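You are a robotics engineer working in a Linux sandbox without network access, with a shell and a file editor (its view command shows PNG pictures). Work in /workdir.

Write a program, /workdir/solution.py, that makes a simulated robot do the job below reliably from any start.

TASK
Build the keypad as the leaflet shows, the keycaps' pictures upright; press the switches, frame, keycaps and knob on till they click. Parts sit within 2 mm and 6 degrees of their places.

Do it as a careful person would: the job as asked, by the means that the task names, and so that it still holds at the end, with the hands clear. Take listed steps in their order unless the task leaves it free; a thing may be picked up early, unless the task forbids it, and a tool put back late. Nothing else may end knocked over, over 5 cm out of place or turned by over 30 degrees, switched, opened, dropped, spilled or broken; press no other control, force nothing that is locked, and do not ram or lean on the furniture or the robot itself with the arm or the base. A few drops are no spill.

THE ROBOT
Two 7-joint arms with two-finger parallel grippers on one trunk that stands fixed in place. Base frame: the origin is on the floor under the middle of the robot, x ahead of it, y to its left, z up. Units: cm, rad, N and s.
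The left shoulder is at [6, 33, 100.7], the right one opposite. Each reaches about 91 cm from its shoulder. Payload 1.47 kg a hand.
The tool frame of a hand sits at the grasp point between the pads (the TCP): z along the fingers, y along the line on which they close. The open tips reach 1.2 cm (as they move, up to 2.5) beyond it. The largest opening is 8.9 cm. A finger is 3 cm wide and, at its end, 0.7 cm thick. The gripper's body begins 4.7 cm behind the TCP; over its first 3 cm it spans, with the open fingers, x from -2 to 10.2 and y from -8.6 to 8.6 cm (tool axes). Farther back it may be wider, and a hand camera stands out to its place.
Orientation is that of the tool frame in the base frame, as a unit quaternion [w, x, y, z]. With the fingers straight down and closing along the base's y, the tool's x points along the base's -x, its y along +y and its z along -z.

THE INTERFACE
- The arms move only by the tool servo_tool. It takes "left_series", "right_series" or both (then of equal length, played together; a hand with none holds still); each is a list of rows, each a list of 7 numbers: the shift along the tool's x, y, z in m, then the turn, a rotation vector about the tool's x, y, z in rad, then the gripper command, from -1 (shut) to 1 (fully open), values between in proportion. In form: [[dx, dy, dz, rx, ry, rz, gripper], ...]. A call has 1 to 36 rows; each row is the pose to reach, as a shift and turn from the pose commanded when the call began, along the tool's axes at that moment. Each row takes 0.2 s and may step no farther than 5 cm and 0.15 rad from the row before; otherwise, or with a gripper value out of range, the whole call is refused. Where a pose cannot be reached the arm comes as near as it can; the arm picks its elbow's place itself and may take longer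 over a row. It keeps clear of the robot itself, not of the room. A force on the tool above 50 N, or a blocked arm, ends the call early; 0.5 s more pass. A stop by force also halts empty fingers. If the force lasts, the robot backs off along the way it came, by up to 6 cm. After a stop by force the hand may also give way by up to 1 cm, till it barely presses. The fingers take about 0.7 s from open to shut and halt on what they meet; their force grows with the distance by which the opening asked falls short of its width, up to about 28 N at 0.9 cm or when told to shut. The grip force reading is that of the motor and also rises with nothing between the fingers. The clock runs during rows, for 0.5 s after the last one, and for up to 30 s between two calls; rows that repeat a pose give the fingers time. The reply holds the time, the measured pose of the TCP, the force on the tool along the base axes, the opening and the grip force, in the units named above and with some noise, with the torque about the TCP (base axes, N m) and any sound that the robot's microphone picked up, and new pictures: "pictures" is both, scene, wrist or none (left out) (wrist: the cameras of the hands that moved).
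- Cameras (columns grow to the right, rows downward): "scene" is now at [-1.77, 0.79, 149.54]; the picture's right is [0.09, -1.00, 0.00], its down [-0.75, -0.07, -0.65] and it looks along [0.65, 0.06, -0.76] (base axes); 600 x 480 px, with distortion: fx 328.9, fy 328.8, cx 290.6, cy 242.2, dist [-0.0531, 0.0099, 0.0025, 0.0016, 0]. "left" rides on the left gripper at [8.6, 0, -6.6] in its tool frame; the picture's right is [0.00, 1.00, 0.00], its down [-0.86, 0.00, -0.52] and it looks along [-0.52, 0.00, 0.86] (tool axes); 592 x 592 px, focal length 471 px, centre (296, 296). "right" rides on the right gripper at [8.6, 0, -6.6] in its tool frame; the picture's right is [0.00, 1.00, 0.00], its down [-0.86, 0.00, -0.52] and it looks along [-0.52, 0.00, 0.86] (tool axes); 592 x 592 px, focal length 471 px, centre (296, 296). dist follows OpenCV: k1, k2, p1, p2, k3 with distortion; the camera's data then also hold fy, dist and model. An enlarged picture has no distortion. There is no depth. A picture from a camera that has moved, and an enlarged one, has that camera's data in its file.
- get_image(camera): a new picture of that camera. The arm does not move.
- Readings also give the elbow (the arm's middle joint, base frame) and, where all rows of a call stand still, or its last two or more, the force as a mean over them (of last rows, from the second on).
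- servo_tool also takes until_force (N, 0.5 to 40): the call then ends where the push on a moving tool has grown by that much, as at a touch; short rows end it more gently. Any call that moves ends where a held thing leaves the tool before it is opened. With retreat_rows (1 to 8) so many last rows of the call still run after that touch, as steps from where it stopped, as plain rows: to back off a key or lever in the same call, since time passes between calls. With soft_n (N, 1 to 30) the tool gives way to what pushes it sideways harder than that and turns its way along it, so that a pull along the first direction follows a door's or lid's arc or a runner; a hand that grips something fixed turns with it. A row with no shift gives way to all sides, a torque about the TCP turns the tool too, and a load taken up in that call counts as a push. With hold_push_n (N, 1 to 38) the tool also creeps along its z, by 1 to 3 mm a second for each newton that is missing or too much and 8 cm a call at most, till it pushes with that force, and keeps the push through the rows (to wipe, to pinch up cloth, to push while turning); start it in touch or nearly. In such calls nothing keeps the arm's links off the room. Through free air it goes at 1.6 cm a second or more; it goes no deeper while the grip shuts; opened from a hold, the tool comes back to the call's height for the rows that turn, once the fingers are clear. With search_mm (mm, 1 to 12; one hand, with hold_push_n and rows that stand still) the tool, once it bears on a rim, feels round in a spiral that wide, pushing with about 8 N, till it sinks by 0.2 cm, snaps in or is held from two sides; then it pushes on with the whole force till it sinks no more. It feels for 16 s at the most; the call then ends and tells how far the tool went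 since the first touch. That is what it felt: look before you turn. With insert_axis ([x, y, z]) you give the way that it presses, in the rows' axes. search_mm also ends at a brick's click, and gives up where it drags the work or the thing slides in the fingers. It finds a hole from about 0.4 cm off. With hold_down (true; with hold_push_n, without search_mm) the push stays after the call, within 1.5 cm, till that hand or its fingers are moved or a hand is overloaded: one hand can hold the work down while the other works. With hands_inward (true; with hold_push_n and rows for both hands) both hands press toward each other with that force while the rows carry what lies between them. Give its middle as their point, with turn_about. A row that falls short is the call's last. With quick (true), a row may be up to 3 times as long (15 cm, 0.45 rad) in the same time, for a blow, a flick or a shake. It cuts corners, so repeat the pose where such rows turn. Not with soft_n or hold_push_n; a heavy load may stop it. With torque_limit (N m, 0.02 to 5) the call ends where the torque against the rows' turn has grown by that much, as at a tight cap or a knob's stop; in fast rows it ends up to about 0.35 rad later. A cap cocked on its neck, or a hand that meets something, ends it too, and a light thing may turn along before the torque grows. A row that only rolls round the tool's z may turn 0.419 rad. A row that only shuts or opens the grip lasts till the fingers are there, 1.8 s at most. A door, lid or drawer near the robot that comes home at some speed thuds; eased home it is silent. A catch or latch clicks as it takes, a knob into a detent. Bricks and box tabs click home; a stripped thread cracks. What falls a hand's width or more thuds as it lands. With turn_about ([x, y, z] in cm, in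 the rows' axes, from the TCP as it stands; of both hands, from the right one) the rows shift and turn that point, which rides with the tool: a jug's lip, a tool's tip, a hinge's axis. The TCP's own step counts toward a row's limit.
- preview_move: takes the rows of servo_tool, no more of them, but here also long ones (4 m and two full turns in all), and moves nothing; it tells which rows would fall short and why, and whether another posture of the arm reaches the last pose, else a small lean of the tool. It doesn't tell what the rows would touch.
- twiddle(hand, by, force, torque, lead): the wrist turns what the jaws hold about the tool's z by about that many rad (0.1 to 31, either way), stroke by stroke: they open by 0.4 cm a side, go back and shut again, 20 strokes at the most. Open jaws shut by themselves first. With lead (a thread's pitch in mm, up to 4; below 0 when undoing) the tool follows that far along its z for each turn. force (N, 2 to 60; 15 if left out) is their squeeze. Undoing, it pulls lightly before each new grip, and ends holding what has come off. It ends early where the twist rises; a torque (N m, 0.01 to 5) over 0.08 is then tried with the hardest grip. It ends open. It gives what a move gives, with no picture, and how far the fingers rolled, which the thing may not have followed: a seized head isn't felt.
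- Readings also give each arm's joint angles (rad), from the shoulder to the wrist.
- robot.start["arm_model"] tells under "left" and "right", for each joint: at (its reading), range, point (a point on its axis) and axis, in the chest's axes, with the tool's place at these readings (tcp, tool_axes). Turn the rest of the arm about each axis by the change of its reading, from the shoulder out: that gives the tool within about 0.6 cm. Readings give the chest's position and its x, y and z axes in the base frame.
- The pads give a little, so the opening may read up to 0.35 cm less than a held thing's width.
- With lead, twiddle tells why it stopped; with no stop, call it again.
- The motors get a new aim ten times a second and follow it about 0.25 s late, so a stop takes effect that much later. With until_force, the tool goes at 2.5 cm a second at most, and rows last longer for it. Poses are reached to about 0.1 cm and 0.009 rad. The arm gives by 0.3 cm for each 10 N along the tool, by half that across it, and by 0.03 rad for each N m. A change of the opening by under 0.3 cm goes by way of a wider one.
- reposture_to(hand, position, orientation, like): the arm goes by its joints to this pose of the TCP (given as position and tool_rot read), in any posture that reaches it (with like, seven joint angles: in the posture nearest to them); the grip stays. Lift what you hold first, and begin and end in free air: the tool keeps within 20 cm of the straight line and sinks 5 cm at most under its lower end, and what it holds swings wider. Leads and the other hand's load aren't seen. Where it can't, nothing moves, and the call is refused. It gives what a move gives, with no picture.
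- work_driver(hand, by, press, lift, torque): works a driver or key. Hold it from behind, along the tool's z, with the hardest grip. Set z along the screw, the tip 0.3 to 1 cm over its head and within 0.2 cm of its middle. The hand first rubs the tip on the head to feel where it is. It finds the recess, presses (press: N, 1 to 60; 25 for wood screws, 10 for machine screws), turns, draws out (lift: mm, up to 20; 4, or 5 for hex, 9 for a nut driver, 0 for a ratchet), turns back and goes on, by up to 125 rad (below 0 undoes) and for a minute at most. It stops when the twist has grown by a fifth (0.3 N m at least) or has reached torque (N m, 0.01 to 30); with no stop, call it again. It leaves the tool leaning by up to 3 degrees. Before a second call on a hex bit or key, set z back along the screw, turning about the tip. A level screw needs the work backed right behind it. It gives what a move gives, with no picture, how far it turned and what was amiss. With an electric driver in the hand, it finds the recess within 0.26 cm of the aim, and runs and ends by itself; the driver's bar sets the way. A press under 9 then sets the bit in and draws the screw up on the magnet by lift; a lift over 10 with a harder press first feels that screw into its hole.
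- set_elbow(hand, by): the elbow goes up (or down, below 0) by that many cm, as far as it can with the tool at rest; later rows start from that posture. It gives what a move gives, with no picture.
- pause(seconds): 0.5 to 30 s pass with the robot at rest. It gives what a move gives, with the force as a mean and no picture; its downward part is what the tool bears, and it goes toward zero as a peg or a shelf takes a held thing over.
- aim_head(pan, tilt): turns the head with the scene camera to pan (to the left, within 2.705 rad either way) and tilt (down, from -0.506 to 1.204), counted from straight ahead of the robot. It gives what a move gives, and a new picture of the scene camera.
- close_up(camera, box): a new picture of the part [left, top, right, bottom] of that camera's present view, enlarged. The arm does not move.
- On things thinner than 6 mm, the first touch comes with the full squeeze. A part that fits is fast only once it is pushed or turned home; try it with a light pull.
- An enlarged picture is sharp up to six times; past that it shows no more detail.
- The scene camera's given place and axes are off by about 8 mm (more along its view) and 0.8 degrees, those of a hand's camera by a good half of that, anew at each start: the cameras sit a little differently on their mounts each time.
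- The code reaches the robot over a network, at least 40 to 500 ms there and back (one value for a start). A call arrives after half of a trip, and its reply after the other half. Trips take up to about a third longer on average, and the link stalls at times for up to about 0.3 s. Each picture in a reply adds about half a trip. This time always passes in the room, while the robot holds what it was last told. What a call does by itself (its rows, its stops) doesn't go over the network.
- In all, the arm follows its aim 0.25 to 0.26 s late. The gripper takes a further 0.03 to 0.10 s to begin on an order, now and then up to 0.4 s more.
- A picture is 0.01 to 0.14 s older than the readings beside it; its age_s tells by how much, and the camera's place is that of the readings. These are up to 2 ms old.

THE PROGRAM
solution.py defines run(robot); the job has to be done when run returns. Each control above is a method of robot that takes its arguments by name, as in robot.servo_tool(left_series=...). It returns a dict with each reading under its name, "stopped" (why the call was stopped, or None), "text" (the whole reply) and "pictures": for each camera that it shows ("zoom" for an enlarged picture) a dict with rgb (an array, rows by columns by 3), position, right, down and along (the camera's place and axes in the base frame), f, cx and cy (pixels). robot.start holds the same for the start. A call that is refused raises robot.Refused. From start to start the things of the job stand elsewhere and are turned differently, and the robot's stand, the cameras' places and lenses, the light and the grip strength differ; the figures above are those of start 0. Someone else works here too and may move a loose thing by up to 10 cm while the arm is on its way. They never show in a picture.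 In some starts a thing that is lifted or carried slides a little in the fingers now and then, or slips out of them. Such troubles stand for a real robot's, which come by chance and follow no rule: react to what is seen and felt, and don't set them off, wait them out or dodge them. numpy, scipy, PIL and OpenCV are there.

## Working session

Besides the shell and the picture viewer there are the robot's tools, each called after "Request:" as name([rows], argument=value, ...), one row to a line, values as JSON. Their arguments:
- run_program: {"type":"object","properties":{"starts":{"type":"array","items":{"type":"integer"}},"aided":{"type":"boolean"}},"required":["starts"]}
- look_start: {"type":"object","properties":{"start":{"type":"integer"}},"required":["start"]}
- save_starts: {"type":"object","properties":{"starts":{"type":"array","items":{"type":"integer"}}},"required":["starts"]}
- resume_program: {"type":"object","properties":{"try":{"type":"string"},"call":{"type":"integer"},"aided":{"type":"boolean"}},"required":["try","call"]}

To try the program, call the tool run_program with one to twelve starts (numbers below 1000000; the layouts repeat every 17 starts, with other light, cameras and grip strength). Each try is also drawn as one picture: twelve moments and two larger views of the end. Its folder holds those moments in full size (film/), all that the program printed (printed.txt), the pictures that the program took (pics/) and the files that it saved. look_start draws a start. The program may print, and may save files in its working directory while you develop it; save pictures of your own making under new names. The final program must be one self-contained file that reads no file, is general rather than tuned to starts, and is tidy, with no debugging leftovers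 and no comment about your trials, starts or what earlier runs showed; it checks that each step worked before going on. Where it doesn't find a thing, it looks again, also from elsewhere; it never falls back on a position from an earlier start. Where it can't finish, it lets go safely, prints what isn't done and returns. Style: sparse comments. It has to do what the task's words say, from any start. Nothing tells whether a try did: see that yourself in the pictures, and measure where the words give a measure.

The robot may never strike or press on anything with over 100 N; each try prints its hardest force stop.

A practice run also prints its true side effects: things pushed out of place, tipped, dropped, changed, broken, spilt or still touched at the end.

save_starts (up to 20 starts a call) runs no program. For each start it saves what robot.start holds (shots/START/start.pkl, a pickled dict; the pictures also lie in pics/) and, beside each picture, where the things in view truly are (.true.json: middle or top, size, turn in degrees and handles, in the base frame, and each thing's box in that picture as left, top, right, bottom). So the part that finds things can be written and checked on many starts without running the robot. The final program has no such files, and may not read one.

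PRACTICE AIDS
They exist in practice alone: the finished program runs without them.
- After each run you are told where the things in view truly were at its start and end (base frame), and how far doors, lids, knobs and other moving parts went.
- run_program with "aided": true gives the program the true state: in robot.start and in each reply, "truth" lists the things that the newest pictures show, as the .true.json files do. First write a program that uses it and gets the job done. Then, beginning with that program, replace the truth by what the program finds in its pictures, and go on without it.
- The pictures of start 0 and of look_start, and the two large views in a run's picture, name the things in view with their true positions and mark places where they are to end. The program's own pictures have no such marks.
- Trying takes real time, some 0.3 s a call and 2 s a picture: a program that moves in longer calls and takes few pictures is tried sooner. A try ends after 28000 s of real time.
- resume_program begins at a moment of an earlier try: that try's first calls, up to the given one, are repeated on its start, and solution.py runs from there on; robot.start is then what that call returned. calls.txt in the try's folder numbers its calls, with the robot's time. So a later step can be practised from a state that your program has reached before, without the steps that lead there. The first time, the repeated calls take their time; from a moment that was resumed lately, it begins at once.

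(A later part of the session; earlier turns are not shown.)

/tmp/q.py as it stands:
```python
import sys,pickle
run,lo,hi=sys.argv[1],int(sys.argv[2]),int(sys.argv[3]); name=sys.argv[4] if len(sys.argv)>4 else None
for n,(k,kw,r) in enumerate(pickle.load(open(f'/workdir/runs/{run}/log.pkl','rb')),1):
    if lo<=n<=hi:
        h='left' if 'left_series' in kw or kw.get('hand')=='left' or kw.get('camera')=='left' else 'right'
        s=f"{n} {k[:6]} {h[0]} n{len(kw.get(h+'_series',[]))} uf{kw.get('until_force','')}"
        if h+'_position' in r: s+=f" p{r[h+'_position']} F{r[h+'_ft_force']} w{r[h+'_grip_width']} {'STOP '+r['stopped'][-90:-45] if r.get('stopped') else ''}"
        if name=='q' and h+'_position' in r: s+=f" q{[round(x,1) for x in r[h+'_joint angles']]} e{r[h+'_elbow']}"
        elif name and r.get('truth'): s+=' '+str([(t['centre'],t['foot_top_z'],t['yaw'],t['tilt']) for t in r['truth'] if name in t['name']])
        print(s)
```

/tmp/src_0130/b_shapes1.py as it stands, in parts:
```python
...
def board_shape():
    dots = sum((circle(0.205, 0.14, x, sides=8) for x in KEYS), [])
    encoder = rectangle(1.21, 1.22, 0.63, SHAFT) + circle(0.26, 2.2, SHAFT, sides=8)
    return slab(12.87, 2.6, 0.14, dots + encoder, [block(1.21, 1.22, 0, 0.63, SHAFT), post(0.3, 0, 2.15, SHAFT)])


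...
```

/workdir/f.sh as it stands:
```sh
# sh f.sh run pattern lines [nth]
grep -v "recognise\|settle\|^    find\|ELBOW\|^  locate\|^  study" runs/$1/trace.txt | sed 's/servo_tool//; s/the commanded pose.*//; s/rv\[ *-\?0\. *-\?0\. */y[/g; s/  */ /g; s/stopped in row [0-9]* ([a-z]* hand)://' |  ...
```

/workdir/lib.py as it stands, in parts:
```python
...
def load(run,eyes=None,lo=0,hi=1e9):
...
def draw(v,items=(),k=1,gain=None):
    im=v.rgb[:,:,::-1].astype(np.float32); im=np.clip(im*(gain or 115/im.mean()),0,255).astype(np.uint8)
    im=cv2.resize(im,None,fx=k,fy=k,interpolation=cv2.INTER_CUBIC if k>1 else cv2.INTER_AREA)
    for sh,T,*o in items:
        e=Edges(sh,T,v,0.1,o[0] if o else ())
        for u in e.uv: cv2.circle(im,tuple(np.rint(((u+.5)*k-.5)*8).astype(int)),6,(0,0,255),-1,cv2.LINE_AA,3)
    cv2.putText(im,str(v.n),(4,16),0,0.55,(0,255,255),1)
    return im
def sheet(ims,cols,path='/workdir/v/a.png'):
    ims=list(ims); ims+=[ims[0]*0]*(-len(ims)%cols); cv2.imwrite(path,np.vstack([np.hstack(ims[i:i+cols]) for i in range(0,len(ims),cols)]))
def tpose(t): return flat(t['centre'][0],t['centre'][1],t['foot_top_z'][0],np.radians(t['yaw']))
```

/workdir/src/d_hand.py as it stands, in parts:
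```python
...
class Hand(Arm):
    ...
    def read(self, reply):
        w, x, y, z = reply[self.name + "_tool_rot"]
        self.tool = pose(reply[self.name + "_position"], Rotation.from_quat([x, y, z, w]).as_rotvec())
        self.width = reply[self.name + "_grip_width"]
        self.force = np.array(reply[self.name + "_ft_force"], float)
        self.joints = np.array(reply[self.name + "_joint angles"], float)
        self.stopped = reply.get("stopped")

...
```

```bash
cd /workdir; export OMP_NUM_THREADS=1; python3 /tmp/q.py 030_start218 138 168 circuit | cut -c1-200; python3 /tmp/q.py 030_start218 150 150 case | cut -c1-200;  cat > /tmp/h2.py <<'E'
exec(open('/workdir/lib.py').read())
V=load('030_start218',lo=137,hi=150); print(list(V)); ims=[]
sh=board_shape()
for k,v in V.items():
    t=[t for t in v.truth if 'circuit' in t['name']][0]; ims.append(draw(v,[(sh,tpose(t))],k=592/len(v.rgb)))
sheet(ims,2)
E
python3 /tmp/h2.py; grep "board" runs/030_start218/trace.txt | head -4 | cut -c1-150; sh f.sh 030_start218 "bed.*TROUBLE" 40 2
```

```text
138 servo_ l n22 uf p[62.27, 23.53, 82.96] F[0.3, -0.3, 0.0] w2.59  [([63.8, 28.6, 74.9], [73.8, 76.0], -107.0, 0)]
139 servo_ l n3 uf p[62.28, 23.6, 82.56] F[0.7, 0.0, 0.6] w2.59  [([63.8, 28.6, 74.9], [73.8, 76.0], -107.0, 0)]
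140 close_ l n0 uf [([63.8, 28.6, 74.9], [73.8, 76.0], -107.0, 0)]
141 servo_ l n6 uf p[62.31, 23.54, 78.36] F[-0.1, 0.2, -0.2] w2.59  [([63.8, 28.6, 74.9], [73.8, 76.0], -107.0, 0)]
142 servo_ l n10 uf4 p[62.27, 23.6, 76.55] F[0.1, 0.0, -0.3] w2.59  [([63.8, 28.6, 74.9], [73.8, 76.0], -107.0, 0)]
143 servo_ l n4 uf p[62.28, 23.6, 76.55] F[-0.5, 0.6, -1.0] w1.22  [([63.8, 28.6, 74.9], [73.8, 76.1], -107.0, 0)]
144 servo_ l n3 uf p[62.25, 23.6, 77.05] F[0.5, -0.2, -0.4] w1.22  [([63.8, 28.6, 75.4], [74.3, 76.6], -107.0, 0)]
145 servo_ l n13 uf p[64.58, 2.19, 77.19] F[0.3, -0.2, -0.7] w1.22  [([63.5, 7.3, 75.6], [74.4, 76.7], -78.0, 0)]
146 servo_ l n8 uf p[64.66, 2.25, 81.45] F[0.3, 0.6, -0.1] w1.22  [([63.6, 7.3, 79.8], [78.7, 80.9], -78.0, 0)]
147 get_im l n0 uf [([63.6, 7.3, 79.8], [78.7, 80.9], -78.0, 0)]
148 servo_ l n7 uf p[58.11, -0.14, 79.53] F[0.5, 0.0, -0.5] w1.22  [([57.0, 5.0, 77.9], [76.8, 79.1], -78.0, 0)]
149 servo_ l n5 uf p[57.91, -0.15, 76.64] F[0.3, 0.6, -0.5] w1.22  [([56.8, 4.9, 75.1], [73.9, 76.2], -78.0, 0)]
150 servo_ l n3 uf p[58.01, -0.15, 76.75] F[0.4, 0.2, 0.0] w1.22  [([56.9, 4.9, 75.2], [74.0, 76.3], -78.0, 0)]
151 servo_ l n6 uf3 p[57.99, -0.14, 76.14] F[0.4, 0.3, 0.8] w1.22  [([56.9, 4.9, 74.7], [73.3, 76.0], -78.0, 2)]
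152 servo_ l n3 uf p[57.98, -0.16, 76.07] F[0.7, 0.4, 1.2] w1.22  [([56.9, 4.9, 74.6], [73.3, 76.0], -78.0, 2)]
153 servo_ l n3 uf p[58.04, -0.17, 76.06] F[0.5, -0.7, 0.3] w1.22  [([57.0, 4.9, 74.6], [73.3, 76.0], -78.0, 2)]
154 servo_ l n3 uf p[58.03, -0.07, 76.07] F[0.6, -0.5, -0.2] w1.22  [([57.0, 5.0, 74.6], [73.3, 76.0], -78.0, 2)]
155 servo_ l n3 uf p[58.03, -0.07, 76.06] F[-0.3, -0.6, 0.7] w1.22  [([56.9, 5.0, 74.6], [73.3, 76.0], -78.0, 2)]
156 servo_ l n3 uf p[58.05, -0.21, 76.09] F[-0.1, 0.7, -0.3] w1.22  [([57.0, 4.9, 74.7], [73.3, 76.1], -78.0, 3)]
157 servo_ l n3 uf p[58.05, -0.2, 76.1] F[-0.4, 0.2, -0.4] w1.22  [([56.9, 4.9, 74.7], [73.3, 76.1], -78.0, 3)]
158 servo_ l n3 uf p[58.02, -0.1, 76.09] F[-0.2, 0.2, 0.1] w1.22  [([57.0, 5.0, 74.6], [73.3, 76.0], -78.0, 2)]
159 servo_ l n3 uf p[58.02, -0.1, 76.09] F[0.7, -0.8, -0.3] w1.22  [([57.0, 5.0, 74.6], [73.3, 76.0], -78.0, 2)]
160 servo_ l n3 uf p[58.02, -0.15, 76.07] F[0.1, -0.4, 1.2] w1.22  [([56.9, 4.9, 74.7], [73.3, 76.1], -78.0, 2)]
161 servo_ l n4 uf p[58.02, -0.13, 76.07] F[0.2, 0.0, -0.6] w1.95  [([56.9, 4.9, 74.4], [72.7, 76.0], -78.0, 5)]
162 servo_ l n4 uf p[57.99, -0.14, 76.66] F[0.2, 0.3, -1.1] w1.95  [([56.9, 4.9, 74.4], [72.7, 76.0], -78.0, 5)]
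163 servo_ l n6 uf p[58.09, -0.13, 80.61] F[-0.5, 0.2, -0.2] w1.95  [([56.9, 4.9, 74.4], [72.7, 76.0], -78.0, 5)]
164 servo_ l n3 uf p[58.09, -0.13, 80.6] F[-0.1, 0.4, -0.8] w0.01  [([56.9, 4.9, 74.4], [72.7, 76.0], -78.0, 5)]
165 servo_ l n21 uf p[56.44, 7.47, 80.61] F[0.7, -1.6, 0.2] w0.01  [([56.9, 4.9, 74.4], [72.7, 76.0], -78.0, 5)]
166 servo_ l n5 uf p[56.17, 8.38, 80.48] F[-0.2, 0.2, 1.3] w0.01  [([56.9, 4.9, 74.4], [72.7, 76.0], -78.0, 5)]
167 servo_ l n4 uf p[56.07, 8.31, 76.74] F[-0.3, 0.6, 1.3] w0.01  [([56.9, 4.9, 74.4], [72.7, 76.0], -78.0, 5)]
168 servo_ l n7 uf2.5 p[56.14, 8.33, 76.26] F[0.2, -0.9, 0.3] w0.01 STOP  as was asked; the commanded pose now lies on [([56.9, 4.9, 74.4], [72.7, 76.0], -78.0, 5)]
150 servo_ l n3 uf p[58.01, -0.15, 76.75] F[0.4, 0.2, 0.0] w1.22  [([57.1, 4.2, 72.9], [72.0, 73.7], -78.0, 0)]
[140, 147]
    find 46 board [48.78 12.16 73.8 ] 32 -> ([63.56 27.71 73.8 ]rv[  -0.    -0.  -107.5],0.809)
   board [63.56 27.71 73.8 ]rv[  -0.    -0.  -107.5]
== cp 136 t 284.0 install board
    find 140 board [63.56 27.71 73.8 ] 1.500 -> ([63.22 26.74 73.8 ]rv[  -0.    -0.  -107.4],0.671)
 bed 482 TROUBLE the board does not lie flat in its place
== cp 485 t 1003.2 g board
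 perch 505 -> ([57.15 4.29 73.09]rv[ 2.4 2.4 -77.5],0.904)
== cp 505 t 1045.1 install board
 feel 509 -4.300 0 0.850 -> 0.680
 feel 514 2.300 0 0.850 -> 0.300
 # 521 ufNone z3.84 F[-0.1, -0.2, 0.7] M[0.0, -0.03, 0.01] w0.03
 sweep 521 -4.300 0 -> None
 feel 527 -4.300 0 0.850 -> 0.010
 feel 532 2.300 0 0.850 -> 0.010
 bed 532 board -> None
== cp 532 t 1126.3 install plate
 refit 536 -> ([70.93 26.3 73.8 ]y[-107.4],0.908)
 confirm 536 plate [71.11 26.32 73.8 ]y[-107.6] -> None
 take 540 plate 0.186 L [71.11 26.32 73.8 ]y[-107.6] G(w3.61,l0.00) -> None
 fit sight [ 0.05 -0. 0. ]y[-0.2] 0.81
 fit sight [-0.07 0.01 -0.08]y[2 -0. ] 0.79
 fit sight [-0. -0. 0.]y[-0.] 0.79
 fit see_keypad [-0.01 0.05 0. ]y[-0.1] 0.82
 line_up 549 -> ([57.11 4.2 75.89]rv[ 140.2 -112.7 0.3],.)
 feel 561 -5.500 1.571 1.710 -> 0.000
 feel 566 3.200 1.571 1.710 -> 0.000
 bed 566 plate -> None
 truth case(-0.0,-0.0,z0.0-1.7,y-0,t0) pad(-0.0,-0.0,z0.5-0.7,y-0,t0) board(-0.1,0.1,z0.7-3.0,y-0,t0) plate(-0.0,-0.0,z1.4-1.7,y-0,t0)
== cp 566 t 1186.1 install switch
 refit 570 -> ([70.22 3.43 72. ]y[179.8],0.966)
 confirm 570 switch [70.18 3.43 72. ]y[179.6] -> None
 take 573 switch 1.638 L [70.18 3.43 72. ]y[179.6] G(w1.56,l0.00) -> None
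 fit sight [0.08 0.01 0. ]y[-0.6] 0.94
 fit see_keypad [ 0.12 -0.02 0. ]y[0.1] 0.98
 fit sight [-0. 0. 0.]y[0.] 1.0
 line_up 582 -> ([56.2 8.36 76.28]rv[ 140.7 -112.3 -0. ],[[-0.7 -0.01 3.08]])
 # 583 uf18 z4.31 F[-0.3, 0.0, 0.8] M[-0.03, 0.01, -0.04] w1.54 / heard: snap
== cp 586 t 1221.8 install switch
 refit 590 -> ([59.1 -7.07 72. ]y[-78.2],0.909)
 confirm 590 switch [59.04 -7.09 72. ]y[-78.] -> None
 take 593 switch 0.033 L [59.04 -7.09 72. ]y[-78.] G(w1.56,l0.00) -> None
 fit sight [-0. 0.01 0. ]y[-0.6] 0.92
 fit see_keypad [-0.02 0.01 0. ]y[-0.] 0.92
 fit sight [-0.03 0. 0. ]y[0.] 0.9
 line_up 603 -> ([56.61 6.52 76.3 ]rv[ 140.7 -112.3 0. ],[[-0.73 -0.01 3.1 ]])
```

View /workdir/v/a.png

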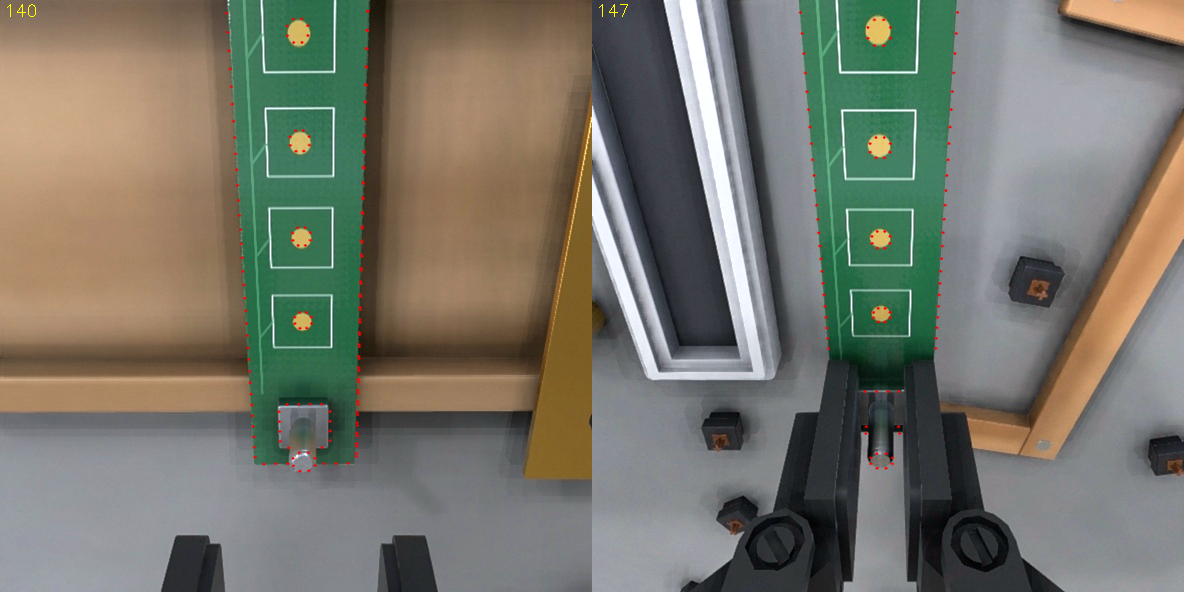

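```bash
cd /workdir; ls; wc -l src/*; cat b.sh
```

```text
__pycache__
b.sh
b0.sh
ba0.py
bx.sh
dev.py
drop.txt
ed.py
exp.py
exp1.py
exp2.py
exp3.py
exp4.py
expc.py
f.sh
fe.sh
force.txt
icons.pkl
k1.py
k2.py
k3.py
lib.py
m2.py
m3.py
m4.py
m5.py
meas.py
mont.py
mountL0.pkl
mountR0.pkl
pics
runs
shots
slips.py
solution.py
src
start0
sv.py
t1.py
t2.py
t3.py
t4.py
tr.sh
v
wall.py
    67 src/a_geom.py
    80 src/b_shapes0.py
    85 src/b_shapes1.py
    47 src/base0.py
   229 src/c_vision.py
   272 src/d_hand.py
   239 src/e_find.py
   116 src/e_parts.py
    96 src/f_grasp.py
   774 src/f_job.py
   507 src/f_job_old.txt
    94 src/x_dev.py
    28 src/x_exp.py
    20 src/x_rec.py
  2654 total
# usage: sh b.sh [RESUME path or None] [STOP_AT] [STRICT]
cd /workdir; cat src/a_geom.py src/b_shapes0.py src/b_shapes1.py src/c_vision.py src/d_hand.py src/e_parts.py src/e_find.py src/f_grasp.py src/f_job.py src/x_dev.py > solution.py
echo "RESUME=${1:-None}; STOP_AT=${2:-99}; STRICT=${3:-False}" >> solution.py; python3 -m py_compile solution.py
```

```bash
cd /workdir; cat src/f_job.py
```

```text
# ---------------------------------------------------------------- the job

CRUISE = TABLE + 11
SAFE, POSSIBLE = 10, 40  # limits for the cost of a grasp
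STRAY = 5.0  # how far from its site the keypad may be worked on
# Sockets along a part, and the parts that would catch in them if they passed right underneath.
MATES = {"board": ([SHAFT], ["knob"]), "plate": (KEYS, ["switch"]), "switch": ([0], list(ICONS))}
# Where a part that is laid in is felt, and how the fingers are turned there.
FEELS = {"pad": ((-4.3, 4.3), 0), "board": ((-4.3, 2.3), 0), "plate": ((-5.5, 3.2), np.pi / 2)}


class Job:
    """The hand at work holds the load at the pose held, in its tool frame. The case takes on each fitted part."""

    def __init__(self, robot):
        self.mishaps = (Trouble, robot.Refused)
        self.hands = [Hand(robot, "left"), Hand(robot, "right")]
        self.parts = make_parts()
        self.case, self.loose = self.parts[0], self.parts[1:]
        self.bench = self.area = self.on_table = self.inside = self.rack = self.site = self.load = self.held = None
        self.tried = []
        self.hand = right = self.hands[1]
        ahead = 68 * heading(robot.start["head pan, tilt"][0])
        self.hub = right.shoulder + heading(right.bearing(ahead)) * min(54, norm((ahead - right.shoulder)[:2]))
        self.hub[2] = TABLE + 28

    # ------------------------------------------------------------ moving about

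    def park(self):
        hand = self.hand
        if not hand.parked:
            hand.opening = 2.0
            self.fly(self.inward(raised(hand.aim, max(0, TABLE + 20 - hand.aim[2, 3]))))
            hand.unfold(hand.rest)
            hand.parked = True

    def use(self, hand):
        """Makes this the working hand; the other one waits aside."""
        if hand is not self.hand:
            self.park()
            self.hand = hand
        if hand.parked:
            hand.parked = False
            hand.unfold(hand.within_reach(tool_pose(self.hub - 6 * UP, hand.bearing(self.hub) + 0.6 * hand.side), 8))
        if not hand.calibrated:
            self.set_camera()

    def inward(self, T):
        """A pose near T at which the hand can turn without leaving the area that is known to be open."""
        for _ in range(12):
            if self.inside is None or self.inside(T[:3, 3]) > 4:
                break
            way = (self.hub - T[:3, 3]) * (1, 1, 0)
            T = shift(*way / max(1, norm(way))) @ T
        return self.hand.within_reach(T, 1.5)

    def fly(self, T):
        """Takes the empty hand to T over everything."""
        hand = self.hand
        start, end = (raised(P, max(0, CRUISE - P[2, 3])) for P in (hand.aim, T))
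        hand.pass_by(hand.within_reach(start, 0.5), self.inward(start))
        hand.travel(self.inward(end))
        hand.pass_by(hand.within_reach(end, min(0.5, hand.slack(T))), T)

    def easier(self, T):
        """T, or T with the fingers swapped if the wrist has less far to turn for that."""
        hand = self.hand
        return min((T, T @ flat(0, 0, 0, np.pi)), key=lambda P: abs(hand.roll(P) - hand.joints[6]) + 9 * hand.wound_up(P))

    def headroom(self, T):
        """By how much the load and the fingers clear everything with the tool at T, less a margin."""
        things = np.vstack([apply(p.at, p.form.shape.points[::2]) for p in self.known(self.load)])
        fingers = mirrored([(-1.5, 2, 2.5), (1.5, 2, 2.5), (-2, 2, -1), (-2, 4, -4.7)])
        points = apply(T, np.vstack([apply(self.held, self.load.form.shape.points[::9]), fingers]))
        near = norm(things[:, None, :2] - points[:, :2], 2) < 3.5
        ground = RACK if self.case.at is not None else TABLE + self.case.size[2] + 0.3
        return min(points[:, 2].min() - ground, (points[:, 2] - things[:, 2:])[near].min(initial=np.inf)) - 0.6

    def mate_gap(self, poses):
        """How near the load's sockets come to their mates on this way, seen from above."""
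        xs, names = MATES.get(self.load.name, ([0], []))
        mates = np.reshape([p.at[:2, 3] for p in self.known() if p.name in names], (-1, 2))
        way = np.array([apply(P @ self.held, [(x, 0, 0) for x in xs])[:, :2] for P in poses])
        way = np.vstack([way] + [way[:-1] * s + way[1:] * (1 - s) for s in np.arange(1, 8) / 8])
        return norm(way[:, :, None] - mates, 3).min(initial=0.9)

    def steer(self, poses):
        """Bends a way round the load's mates, and lifts it just over what lies there."""
        k = np.arange(len(poses))
        phase, (dx, dy) = np.pi * k / k[-1], (poses[-1] - poses[0])[:2, 3]
        aside, ways = heading(np.arctan2(dx, -dy)) * min(4, 0.4 * k[-1]), []
        for a, b in itertools.product(np.linspace(-1, 1, 9), np.linspace(-0.4, 0.4, 5)):
            way = [shift(*aside * d) @ P for P, d in zip(poses, a * np.sin(phase) + b * np.sin(2 * phase))]
            ways.append((abs(a) + abs(b) - 20 * self.mate_gap(way) - 20 * min(0.5, *map(self.hand.slack, way)), way))
        poses = min(ways, key=lambda w: w[0])[1]
        floors = np.array([P[2, 3] - min(0, self.headroom(P)) for P in poses])
        poses = [raised(P, z - P[2, 3]) for P, z in zip(poses, (floors - 1.2 * np.abs(k[:, None] - k)).max(1))]
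        return glide(self.hand.aim, poses[0], 1.5) + poses[1:]

    def carry(self, T):
        """Takes the load to T, low over the table."""
        hand = self.hand
        hand.go(raised(hand.aim, max(0.5, -self.headroom(hand.aim))), step=1.0)
        for stop in (self.inward(hand.aim), self.inward(T), T):
            if apart(raised(stop, (hand.aim - stop)[2, 3]), hand.aim) > 0.3:
                hand.travel(raised(stop, -self.headroom(stop)), 2.5, self.steer)
        hand.go(T, step=1.0)

    # ------------------------------------------------------------ finding the parts

    def known(self, but=None):
        return [p for p in [self.case] + self.loose if p.at is not None and p is not but]

    def missing(self):
        """One small part of each kind that is still to be found."""
        return list({p.name: p for p in self.loose[::-1] if p.at is None and not p.long}.values())

    def outlines(self, but=None, margin=0.0):
        return [p.corners(p.at, margin) for p in self.known(but)]

    def rack_outline(self, margin=0.0):
        return apply(self.rack, mirrored([(side * (5.5 + margin), 15.5 + margin, 0) for side in (-1, 1)]))

    def mark_area(self):
        """The table is sure to be there between the parts, and the air to be free between them and the robot."""
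        self.area = np.vstack(self.outlines() + ([] if self.area is None else [self.area]))
        self.on_table = self.bench.depth(self.area)
        self.inside = self.bench.depth(np.vstack([self.area, self.hub] + [h.shoulder for h in self.hands]))

    def look_from(self, T, points=None):
        self.hand.opening = 8.9
        self.fly(min((T @ flat(0, 0, 0, turn) for turn in (0, 0.1, -0.1, 0.2, -0.2, 0.35, -0.35)), key=self.hand.wound_up))
        return self.hand.look(points)

    def look_at(self, place, turns, back, height, points=None):
        """Views of a place from several sides, as far as the hand gets round it."""
        views = []
        for yaw in self.hand.bearing(place) + self.hand.side * np.array(turns):
            T = self.inward(tool_pose((*(place - back * heading(yaw))[:2], TABLE + height), yaw))
            dx, dy, _ = place - T[:3, 3]
            views.append(self.look_from(tool_pose(T[:3, 3], np.arctan2(dy, dx)), points))
        return views

    def look_round(self, place, count):
        yaws = self.hand.bearing(place) + self.hand.side * (0.2 + 2 * np.pi * np.arange(count) / (count + 0.4))
        return [self.look_from(tool_pose(place, yaw)) for yaw in yaws]

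    def spot_long(self, part, views, levels, best=0.5):
        """Searches the views for a long part, away from those that are known; one that fell may lie on the case."""
        others = [p for p in self.known(part) if p.long and (part.last is None or p is not self.case)]
        for view in views:
            for z in levels:
                T, score = find(part, view, np.r_[view.tool[:2, 3] - 14 * view.tool[:2, 0], z], 32)
                if score > best and norm(T[:2, 3]) > 44 and all(norm((T - p.at)[:2, 3]) > 2.5 for p in others):
                    best, part.at = score, part.facing(T)
            if best > 0.8:
                break

    def study(self, part, place):
        """Looks at a long part near the place from all round, to tell how it lies."""
        views = self.look_at(place, (0.2, 1.7, 3.1, 4.6), 5, 14)
        T, score = perch(part, place, views, [] if part is self.case else [(self.case.shape, self.case.at)])
        part.at = None if score < 0.5 else part.facing(T)

    def follow_rack(self, part):
        """Where a part has moved and still lies on the rack, the rack has moved with all that is on it."""
        if self.rack is not None and part.racked and abs(part.last[2, 3] - RACK) < 0.01 and apart(part.at, part.last) > 2:
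            motion = part.at @ inv(part.last)
            self.rack = motion @ self.rack
            for other in self.known(part):
                if other.racked:
                    other.at = motion @ other.at

    def spot_small(self, views, thorough=False):
        """Takes a close look at everything small in the views that is not yet known."""
        outlines = self.outlines(margin=0.3 if thorough else 0.8)
        marks = sorted(((score, k, place) for k, view in enumerate(views)
                        for place, score in standouts(view, outlines, thorough)), key=lambda m: -m[0])
        places = []
        for _, k, place in marks:
            reachable = min(norm((place - h.shoulder)[:2]) for h in self.hands) < 89
            likely = norm(place[:2]) > 44 and norm(place - self.case.at[:3, 3]) < 50
            if reachable and (likely or thorough) and all(norm(place - other) > 1.8 for _, other in places):
                places.append((k, place))
        for batch in (places[:13], places[13:24]):
            doubts = []
            for k, place in sorted(batch, key=lambda m: -m[0]):
                if self.missing():
                    view = self.look_from(views[k].tool, surroundings(place))
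                    part, form, T, score = recognise(self.missing(), [view], place)
                    if score > 0.75 and not form.tilt:
                        self.note(part, form, T)
                    elif score > 0.35:
                        doubts.append((score, T[:3, 3]))
            for _, place in sorted(doubts, key=lambda d: -d[0])[:5]:
                if self.missing() and self.vacant(place):
                    self.examine(place)

    def vacant(self, place):
        return self.aside(place) > 0.2 and all(norm((place - p.at[:3, 3])[:2]) > 1.2 for p in self.known())

    def aside(self, place):
        """How far the place is from the keypad."""
        return self.case.gap(apply(inv(self.case.at), place))

    def note(self, part, form, T):
        if self.vacant(T[:3, 3]):
            part.at, part.form = T, form

    def examine(self, place):
        """Looks at a small thing from three sides, to tell what it is and how it lies."""
        place = np.r_[place[:2], TABLE]
        part, form, T, score = recognise(self.missing(), self.look_at(place, (0, 1.7, -1.7), 3, 9, surroundings(place)), place)
        if score > 0.55:
            self.note(part, form, T)

    def locate(self, part):
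        """Looks for a part from several places, first around where it should be."""
        alike = [p.at[:3, 3] for p in self.known(self.case) if p.long == part.long]
        near = np.mean(alike + [self.hub], 0) if part.last is None else part.last[:3, 3]
        for k, place in enumerate([near, self.hub, near] + [self.hub + 16 * heading(a) for a in np.arange(4) * np.pi / 2]):
            self.use(min(self.workers(), key=lambda h: norm(place - h.shoulder)))
            T = self.inward(self.hand.within_reach(tool_pose((*place[:2], TABLE + 24), 0), 4))
            views = self.look_round(T[:3, 3], 8 if k == 1 else 5)
            if part.long:
                self.spot_long(part, views, (TABLE, RACK, TABLE + 1), 0.3 if part.last is None else {0: 0.6, 2: 0.9}.get(k, 0.3))
                self.study(part, place if part.at is None else part.at[:3, 3])
            else:
                self.spot_small(views, k > 1)
                fallen = part.at is None and part.last is not None and k % 2 == 0 and (k or self.aside(near) < 6)
                if fallen and self.pick_off(part):
                    return None
            if part.at is not None:
                self.follow_rack(part)
                return self.mark_area()
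        raise Stuck(f"the {part.name} is not found")

    def set_camera(self):
        """Finds how the hand's camera sits, from views all round the case."""
        hand, case, views = self.hand, self.case, []
        for k in range(6):
            place = apply(case.at, (3.0 * (k % 3 - 1), 0, 16 if k % 2 else 10))
            views.append(self.look_from(hand.within_reach(tool_pose(place, hand.bearing(place) + hand.side * (0.3 + k)), 1.5)))
        case.lose()
        hand.mount = MOUNT
        case.at = calibrate(hand, case.shape, case.last, views)
        hand.calibrated = True
        return views

    def face_case(self, views):
        """Turns the case's frame so that the brass strip is at its front."""
        if sum(strip_evidence(view, self.case.at) for view in views) < 0:
            self.case.at = self.case.at @ flat(0, 0, 0, np.pi)

    def survey(self):
        left, right = self.hands
        left.unfold(left.rest)
        left.parked = True
        right.unfold(tool_pose(self.hub, right.bearing(self.hub) - 0.2))
        for offset in (0, 4, 12, -12):
            views = self.look_round(self.hub + offset * heading(right.bearing(self.hub) + np.pi / 2), 8)
            self.spot_long(self.case, views, (TABLE,))
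            if self.case.at is not None:
                try:
                    close = self.set_camera()
                    break
                except self.mishaps as trouble:
                    print(trouble)
        else:
            raise Stuck("the case is not found")
        self.face_case(views + close)
        self.bench = Bench(self.hub, views + close)
        for part in self.loose:
            if part.long:
                self.spot_long(part, views[::-1], (RACK,))
        self.mark_area()
        self.spot_small(views)
        self.mark_area()

    def see_keypad(self, view, others=()):
        """Brings the keypad's pose up to date."""
        case = self.case
        T, agree = fit(case.shape, case.at, [view], others=others)
        if agree < (0.35 if apart(T, case.at) < 0.25 else 0.55):
            T, agree = fit_widely(case.shape, case.at, view, others=others)
            if agree < 0.55:
                case.lose()
                raise Trouble("the keypad is not where it was")
        case.at = T

    def keypad_view(self, side):
        place = apply(self.case.at, (0, 0, 11))
< truncated lines 293-476 >
...:
        """Tips a fallen part by nearly a quarter turn."""
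        plan = self.plan_moving(part, righting_grasps(part))
        if plan[0] >= (POSSIBLE if part.placed else SAFE):
            return self.relocate(part)
        self.take(part, *plan)
        self.set_aside(corner_grasp(0.8, np.pi, -1.05, part.grip[2]))

    def pick_off(self, part):
        """Looks for a small part that has fallen on the keypad and sets it aside; tells whether there was one."""
        hand, case = self.hand, self.case
        views = self.look_at(case.at[:3, 3], (0.2, 1.4, 2.6, 3.8, 5.0), 2, 17)
        self.see_keypad(views[0])
        spots = np.mgrid[-7.35:7.4:0.15, -2.4:2.5:0.15, 1.05:4.6:0.15].reshape(3, -1).T
        spots = spots[np.abs(case.shape.distance(spots) - 0.7) < 0.42]
        lookalikes = [p.corners(case.at @ shift(*p.seat), 0.1) for p in self.parts
                      if not p.long and p not in self.loose and part.likeness(p.tint) > 0.3]
        scores = patch_scores(part, views, apply(case.at, spots), lookalikes)
        for k in range(3):
            spot = spots[scores.argmax()]
            if scores.max() < 0.2 + 0.1 * k:
                break
            scores[norm((spots - spot)[:, :2], 1) < 1.1] = 0
            G = min((case.at @ T for T in pinches(case.shape, spot)),
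                    key=lambda T: T[2, 3] + 0.2 * norm((T[:3, 3] - apply(case.at, spot))[:2]) + 9 * (hand.slack(T) < 1)
                    + 0.3 * sum(apart(self.easier(T), P) < 2 for P in self.tried))
            self.tried.append(self.easier(G))
            if self.pinch(self.tried[-1]):
                part.at, part.form = case.at @ shift(*spot - part.size[2] / 2 * UP), part
                self.load, self.held = part, inv(hand.tool) @ part.at
                self.set_aside(Grasp(inv(self.held), hand.width))
                return True
        return False

    def pinch(self, G):
        """Shuts the fingers at G step by step, so that nothing is squeezed away; tells whether they hold something."""
        hand = self.hand
        hand.opening = PINCH
        self.fly(raised(G, 3))
        if hand.move(G, step=0.3, until_force=3) or hand.tool[2, 3] < G[2, 3] + 0.3:
            hand.move(raised(hand.aim, 0.1 * bool(hand.stopped)))
            for width in np.arange(PINCH - 1, 0.3, -0.4):
                hand.grip(width)
                if hand.width > width + 0.3:
                    return True
        self.release(PINCH)
        return False

    def recover(self):
        """Puts back what the hand still holds, and lets go."""
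        hand, part = self.hand, self.load
        if part is not None:
            hand.open_to(hand.opening, 3)
            try:
                if hand.gripping:
                    self.lower(part.at @ inv(self.held))
            except self.mishaps:
                hand.open_to(hand.opening, 3)
                if hand.gripping:
                    hand.move(raised(hand.aim, -8), step=0.4, until_force=3)
            if not hand.gripping or apart(hand.tool @ self.held, part.at) > 1:
                part.at = hand.tool @ self.held
                part.lose()
        self.release(hand.opening if part is None else max(hand.width, hand.opening + 0.9) + GAP)

    # ------------------------------------------------------------ the case

    def choose_site(self, case):
        """A place for the case that the hands reach well, facing the robot, with the fewest parts in the way."""
        hands = [h for h in self.hands
                 if any(h is min(self.hands, key=lambda g: norm(p.at[:3, 3] - g.shoulder)) for p in self.loose)]
        for hand in hands:
            if not hand.calibrated:
                self.use(hand)
        board, plate = self.parts[2:4]
        self.rack = board.at @ flat(0, 0, TABLE - RACK, np.pi * ((inv(board.at) @ plate.at)[1, 3] < 0)) @ shift(y=5)
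        for part in self.loose:
            if part.long:
                part.at = part.nearest(part.at, yaw_of(board.at))
        self.bench.fixed &= ~self.bench.covered([self.rack_outline(1.5)])
        small = np.array([p.at[:3, 3] for p in self.loose if not p.long])
        room, grid = self.bench.room([p.corners(p.at) for p in self.loose if p.long] + [self.rack_outline()]), self.grid(25)
        rim = np.array([(x, y, 0) for x in np.linspace(-7.6, 7.6, 9) for y in (-2.6, 0, 2.6)])
        front, sites = np.arctan2(self.hub[1], self.hub[0]) - np.pi / 2, []
        for turn in np.linspace(-1.5, 1.5, 13):
            R = flat(0, 0, 0, front + turn)
            P = grid[:, None] + apply(R, rim)
            far = np.array([norm((P[:, [4, 22]] - h.shoulder)[..., :2], 2) for h in hands])
            gap, depth = case.gap(apply(inv(R), small - grid[:, None])), self.on_table(P).min(1)
            cost = (0.7 * abs(turn) + 3 * np.maximum(0, far.max((0, 2)) - 66) + 3 * np.maximum(0, 44 - far.min((0, 2)))
                    + 6 * np.maximum(0, 2 - room(P).min(1)) + 4 * np.maximum(0, -1 - depth) + 0.3 * np.maximum(0, 3 - depth)
                    + (3 * (gap < 2.6) + 0.4 * np.clip(4 - gap, 0, 1.4)).sum(1))
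            sites.append((cost.min(), shift(*grid[cost.argmin()]) @ R))
        self.site = min(sites, key=lambda s: s[0])[1]

    def place_case(self, case):
        self.take(case, *self.plan_moving(case, moving_grasps(case)))
        self.put(self.site @ inv(self.held))
        views = [self.keypad_view(side) for side in (1, -1)]
        self.see_keypad(views[1])
        self.face_case(views)

    # ------------------------------------------------------------ fitting

    def sight(self):
        """Looks at the load and at the keypad in one picture, and brings both poses up to date."""
        hand, part, case = self.hand, self.load, self.case
        seat = shift(*part.seat)
        offsets = [(x, y, 6) for x in (0, -0.9, 0.9) for y in (-7, 7, -6, 6)] if part.long else [(0, 0, 3)]
        self.carry(max((case.at @ shift(*offset) @ seat @ inv(self.held) for offset in offsets),
                       key=lambda T: 9 * self.mate_gap([T]) + min(2, hand.slack(T)) - 0.01 * apart(T, hand.aim)))
        view, expected = hand.look(), hand.tool @ self.held
        close = view if part.long else hand.look(np.vstack([part.corners(expected, 0.5), part.corners(case.at @ seat, 1.5)]))
        T, agree = fit(part.shape, expected, [close], part.freedoms, 0.25)
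        if part.long:
            sagging = fit(part.shape, T, [close], (TZ, RY, TX, TY, RZ), 0.2)[0]
            T, agree = max((T, agree - 0.05), fit(part.shape, sagging, [close], PLANAR, 0.05), key=lambda f: f[1])
        if agree < 0.45 or norm((T - expected)[:3, 3]) > (0.25 if part.long else 0.13):
            raise Trouble(f"the {part.name} has slid in the fingers")
        self.see_keypad(view, [(part.shape, T)])
        if not part.long:
            case.at = fit(case.shape, case.at, [close], (TX, TY), 0.05, [(part.shape, T)])[0]
        self.held = inv(hand.tool) @ T

    def line_up(self):
        """Brings the load just over its seat; gives the tool's pose with the load at home, and points to steer by."""
        hand, part = self.hand, self.load
        home = self.case.at @ shift(*part.seat) @ inv(self.held)
        marks = apply(self.held, [(-6.4, 0, 0), (6.4, 0, 0)] if part.long else [(0, 0, 0)])
        if part.long:
            hand.travel(raised(home, 4), 2.5, self.steer)
        hand.go(raised(home, 3), raised(home, part.lip + 0.25), step=1.5)
        hand.settle(raised(home, part.lip + 0.25), marks, 0.04 if part.long else 0.025)
        return home, marks

    def touch(self, G, force=2.5, opening=0.0):
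        """Presses the fingertips on the keypad; tells how far above the pose G they meet it."""
        hand, G = self.hand, self.easier(G)
        if apart(hand.aim, G) > 1.5:
            hand.opening = opening
            hand.go(raised(hand.aim, max(0, TABLE + 8.5 - hand.aim[2, 3])))
            hand.travel(raised(G, TABLE + 8.5 - G[2, 3]))
        hand.go(raised(G, 1.5), step=2)
        hand.move(raised(G, 0.4), step=0.3, until_force=force)
        if not hand.stopped:
            hand.move(raised(G, -0.3 - 0.04 * force), step=0.08, until_force=force)
        return hand.tool[2, 3] - G[2, 3]

    def feel(self, x, yaw, height, force=2.5, opening=0.0):
        """By how much the keypad is higher at x than it should be."""
        return self.touch(self.case.at @ tool_pose((x, 0, height + tip_length(opening)), yaw), force, opening)

    def drag(self, T, steps):
        """Draws the fingertips over what they touch, by these steps along the axes of T."""
        start = self.hand.aim
        self.hand.send([shift(*T[:3, :2] @ step) @ start for step in [(0, 0)] * 4 + steps], hold_push_n=3)

    def rub(self, x, size):
        """Works the plate toward the keypad's other end and to both sides."""
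        steps = [(0.5, 0), (1, 0), (1, 0.5), (1, 1), (1, 1), (1, 0), (1, -0.5), (1, -1), (1, -1), (1, 0)]
        self.drag(self.case.at, [(-np.sign(x) * a * size, b * min(size, 0.3)) for a, b in steps])

    def sweep(self, x, side):
        """Shoves what rests on the ledge into the well with a fingertip's edge, at one side or (0) at the end."""
        edge = self.case.at @ (flat(x, 1.35 * side, LEDGE, (1 - side) * np.pi / 2) if side
                               else flat(6.5 * np.sign(x), 0, LEDGE, -np.sign(x) * np.pi / 2))
        tips = tool_pose((0, 0, tip_length(0)), 0)
        poses = [edge @ pose((0, 0.25, 0), (-lean, 0, 0)) @ shift(y=-0.7 * np.sign(lean)) @ tips
                 for lean in (0.45, 0.3, -0.55 if side else 0.2)]
        self.touch(max(poses, key=lambda T: min(1, self.hand.slack(raised(T, 3)))))
        self.drag(edge, [(0, -y) for y in (0.08, 0.16, 0.24, 0.32, 0.4, 0.45, 0.45)])

    def bed(self, part):
        """Makes sure that a part that is laid in lies flat, and eases an end that has caught into its place."""
        (spots, yaw), top = FEELS[part.name], part.seat[2] + part.face[0, 2]
        part.lose()
        for k in range(10):
            highs = [self.feel(x, yaw, top) for x in spots]
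            if max(np.abs(highs)) < 0.12:
                return
            if k == 9 or not -0.12 < min(highs) <= max(highs) < part.lip:
                raise Trouble(f"the {part.name} does not lie flat in its place")
            x = spots[np.argmax(highs)]
            if part.name == "plate":
                self.feel(x, yaw, top)
                self.rub(x, 0.3 + 0.1 * (k % 3))
            else:
                self.sweep(x, (0, 1, -1)[k % 3])

    def lay(self, part):
        """Lets a thin part drop into the case from as low as the fingers allow."""
        hand = self.hand
        home, marks = self.line_up()
        height = TABLE + part.release + tip_length(part.grip[2]) - home[2, 3]
        for x, y in ((0, 0), (0, 0), (-0.06, 0), (0.06, 0), (0, 0.06), (0, -0.06)):
            G = shift(*self.case.at[:3, :3] @ (x, y, height)) @ home
            if hand.move(G, step=0.3, until_force=3):
                hand.settle(G, marks, 0.03, 0.05)
            if not hand.stopped:
                break
            hand.go(raised(G, 0.45))
        self.release(part.grip[2] + 0.7)
        part.at = self.case.at @ shift(*part.seat)

    def press(self, part):
        """Presses the part on till it clicks."""
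        hand, clicks = self.hand, self.hand.clicks
        home = self.line_up()[0]

        def outside():
            miss = (hand.tool - home)[:3, 3]
            return hand.clicks == clicks and (miss[2] > 0.55 * part.lip or norm(miss[:2]) > 0.55)

        hand.move(raised(home, -1.2), step=0.1, until_force=part.force)
        if outside():
            hand.send([hand.aim] * 4, hold_push_n=part.force + 4, search_mm=3)
        if outside():
            raise Trouble(f"the {part.name} does not go on")
        self.release(part.grip[2] + 0.9)
        if hand.clicks == clicks:
            yaw, opening = (0, 3.2) if part.long else (np.pi / 2, 0)
            high = self.feel(part.seat[0], yaw, part.seat[2] + part.size[2], 30, opening)
            if hand.clicks == clicks and abs(high) > 0.1:
                part.at = self.case.at @ shift(*part.seat + high * UP)
                raise Trouble(f"the {part.name} does not click")

    def laid_in(self, part):
        """Whether a thin part is within the case's rim."""
        ends = np.array([(-6.4, 0, 0), (6.4, 0, 0)])
        T = inv(self.case.at) @ part.nearest(part.at, yaw_of(self.case.at))
        return part.release and np.abs(apply(T, ends) - ends)[:, :2].max() < 0.6

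    def install(self, part):
        if not self.laid_in(part):
            plan = self.plan_fitting(part) if part.upright else None
            if plan is None or plan[0] >= (POSSIBLE if part.placed else SAFE):
                return self.stand_up(part) if part.form.tilt else self.relocate(part)
            self.take(part, *plan)
            self.sight()
            (self.lay if part.release else self.press)(part)
        if part.release:
            self.bed(part)
        self.loose.remove(part)
        self.case.take_on(part)
        self.tried = []

    def next_step(self):
        """The part to deal with next, and how."""
        for part in [self.case] + self.loose:
            if part.at is None:
                return part, self.locate
        if self.site is None:
            return self.case, self.choose_site
        if self.case.level and apart(self.case.at, self.site) < STRAY:
            return self.loose[0], self.install
        for part in self.loose:
            if not part.long and self.case.gap(apply(inv(self.site), part.at[:3, 3])) < 2.4:
                return part, self.relocate
        return self.case, self.place_case

    def advance(self):
        part, step = self.next_step()
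        part.tries += 1
        if part.tries > 16:
            raise Stuck(f"the {part.name} could not be fitted")
        try:
            step(part)
        except self.mishaps as trouble:
            print(trouble)
            self.recover()

    def inspect(self):
        """Reads the pictures on the finished keypad."""
        view = self.keypad_view(1)
        self.see_keypad(view)
        for part in self.parts:
            if part.name in ICONS:
                seat = self.case.at @ shift(*part.seat)
                icon, T, _ = read_icon(view, seat[:3, 3], 0.3)
                if icon != part.name or apart(T, seat) > 1.5:
                    raise Stuck(f"the {part.name} keycap does not show upright in its place")


def run(robot):
    job = Job(robot)
    try:
        job.survey()
        while job.loose:
            job.advance()
        job.inspect()
        print("The keypad is built.")
    except (Stuck, *job.mishaps) as trouble:
        print(f"Not finished: {trouble}. Not fitted: {', '.join(part.name for part in job.loose) or 'nothing'}.")
    finally:
        try:
            job.recover()
            job.park()
        except job.mishaps as trouble:
            print(f"The hand is not parked: {trouble}")
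```

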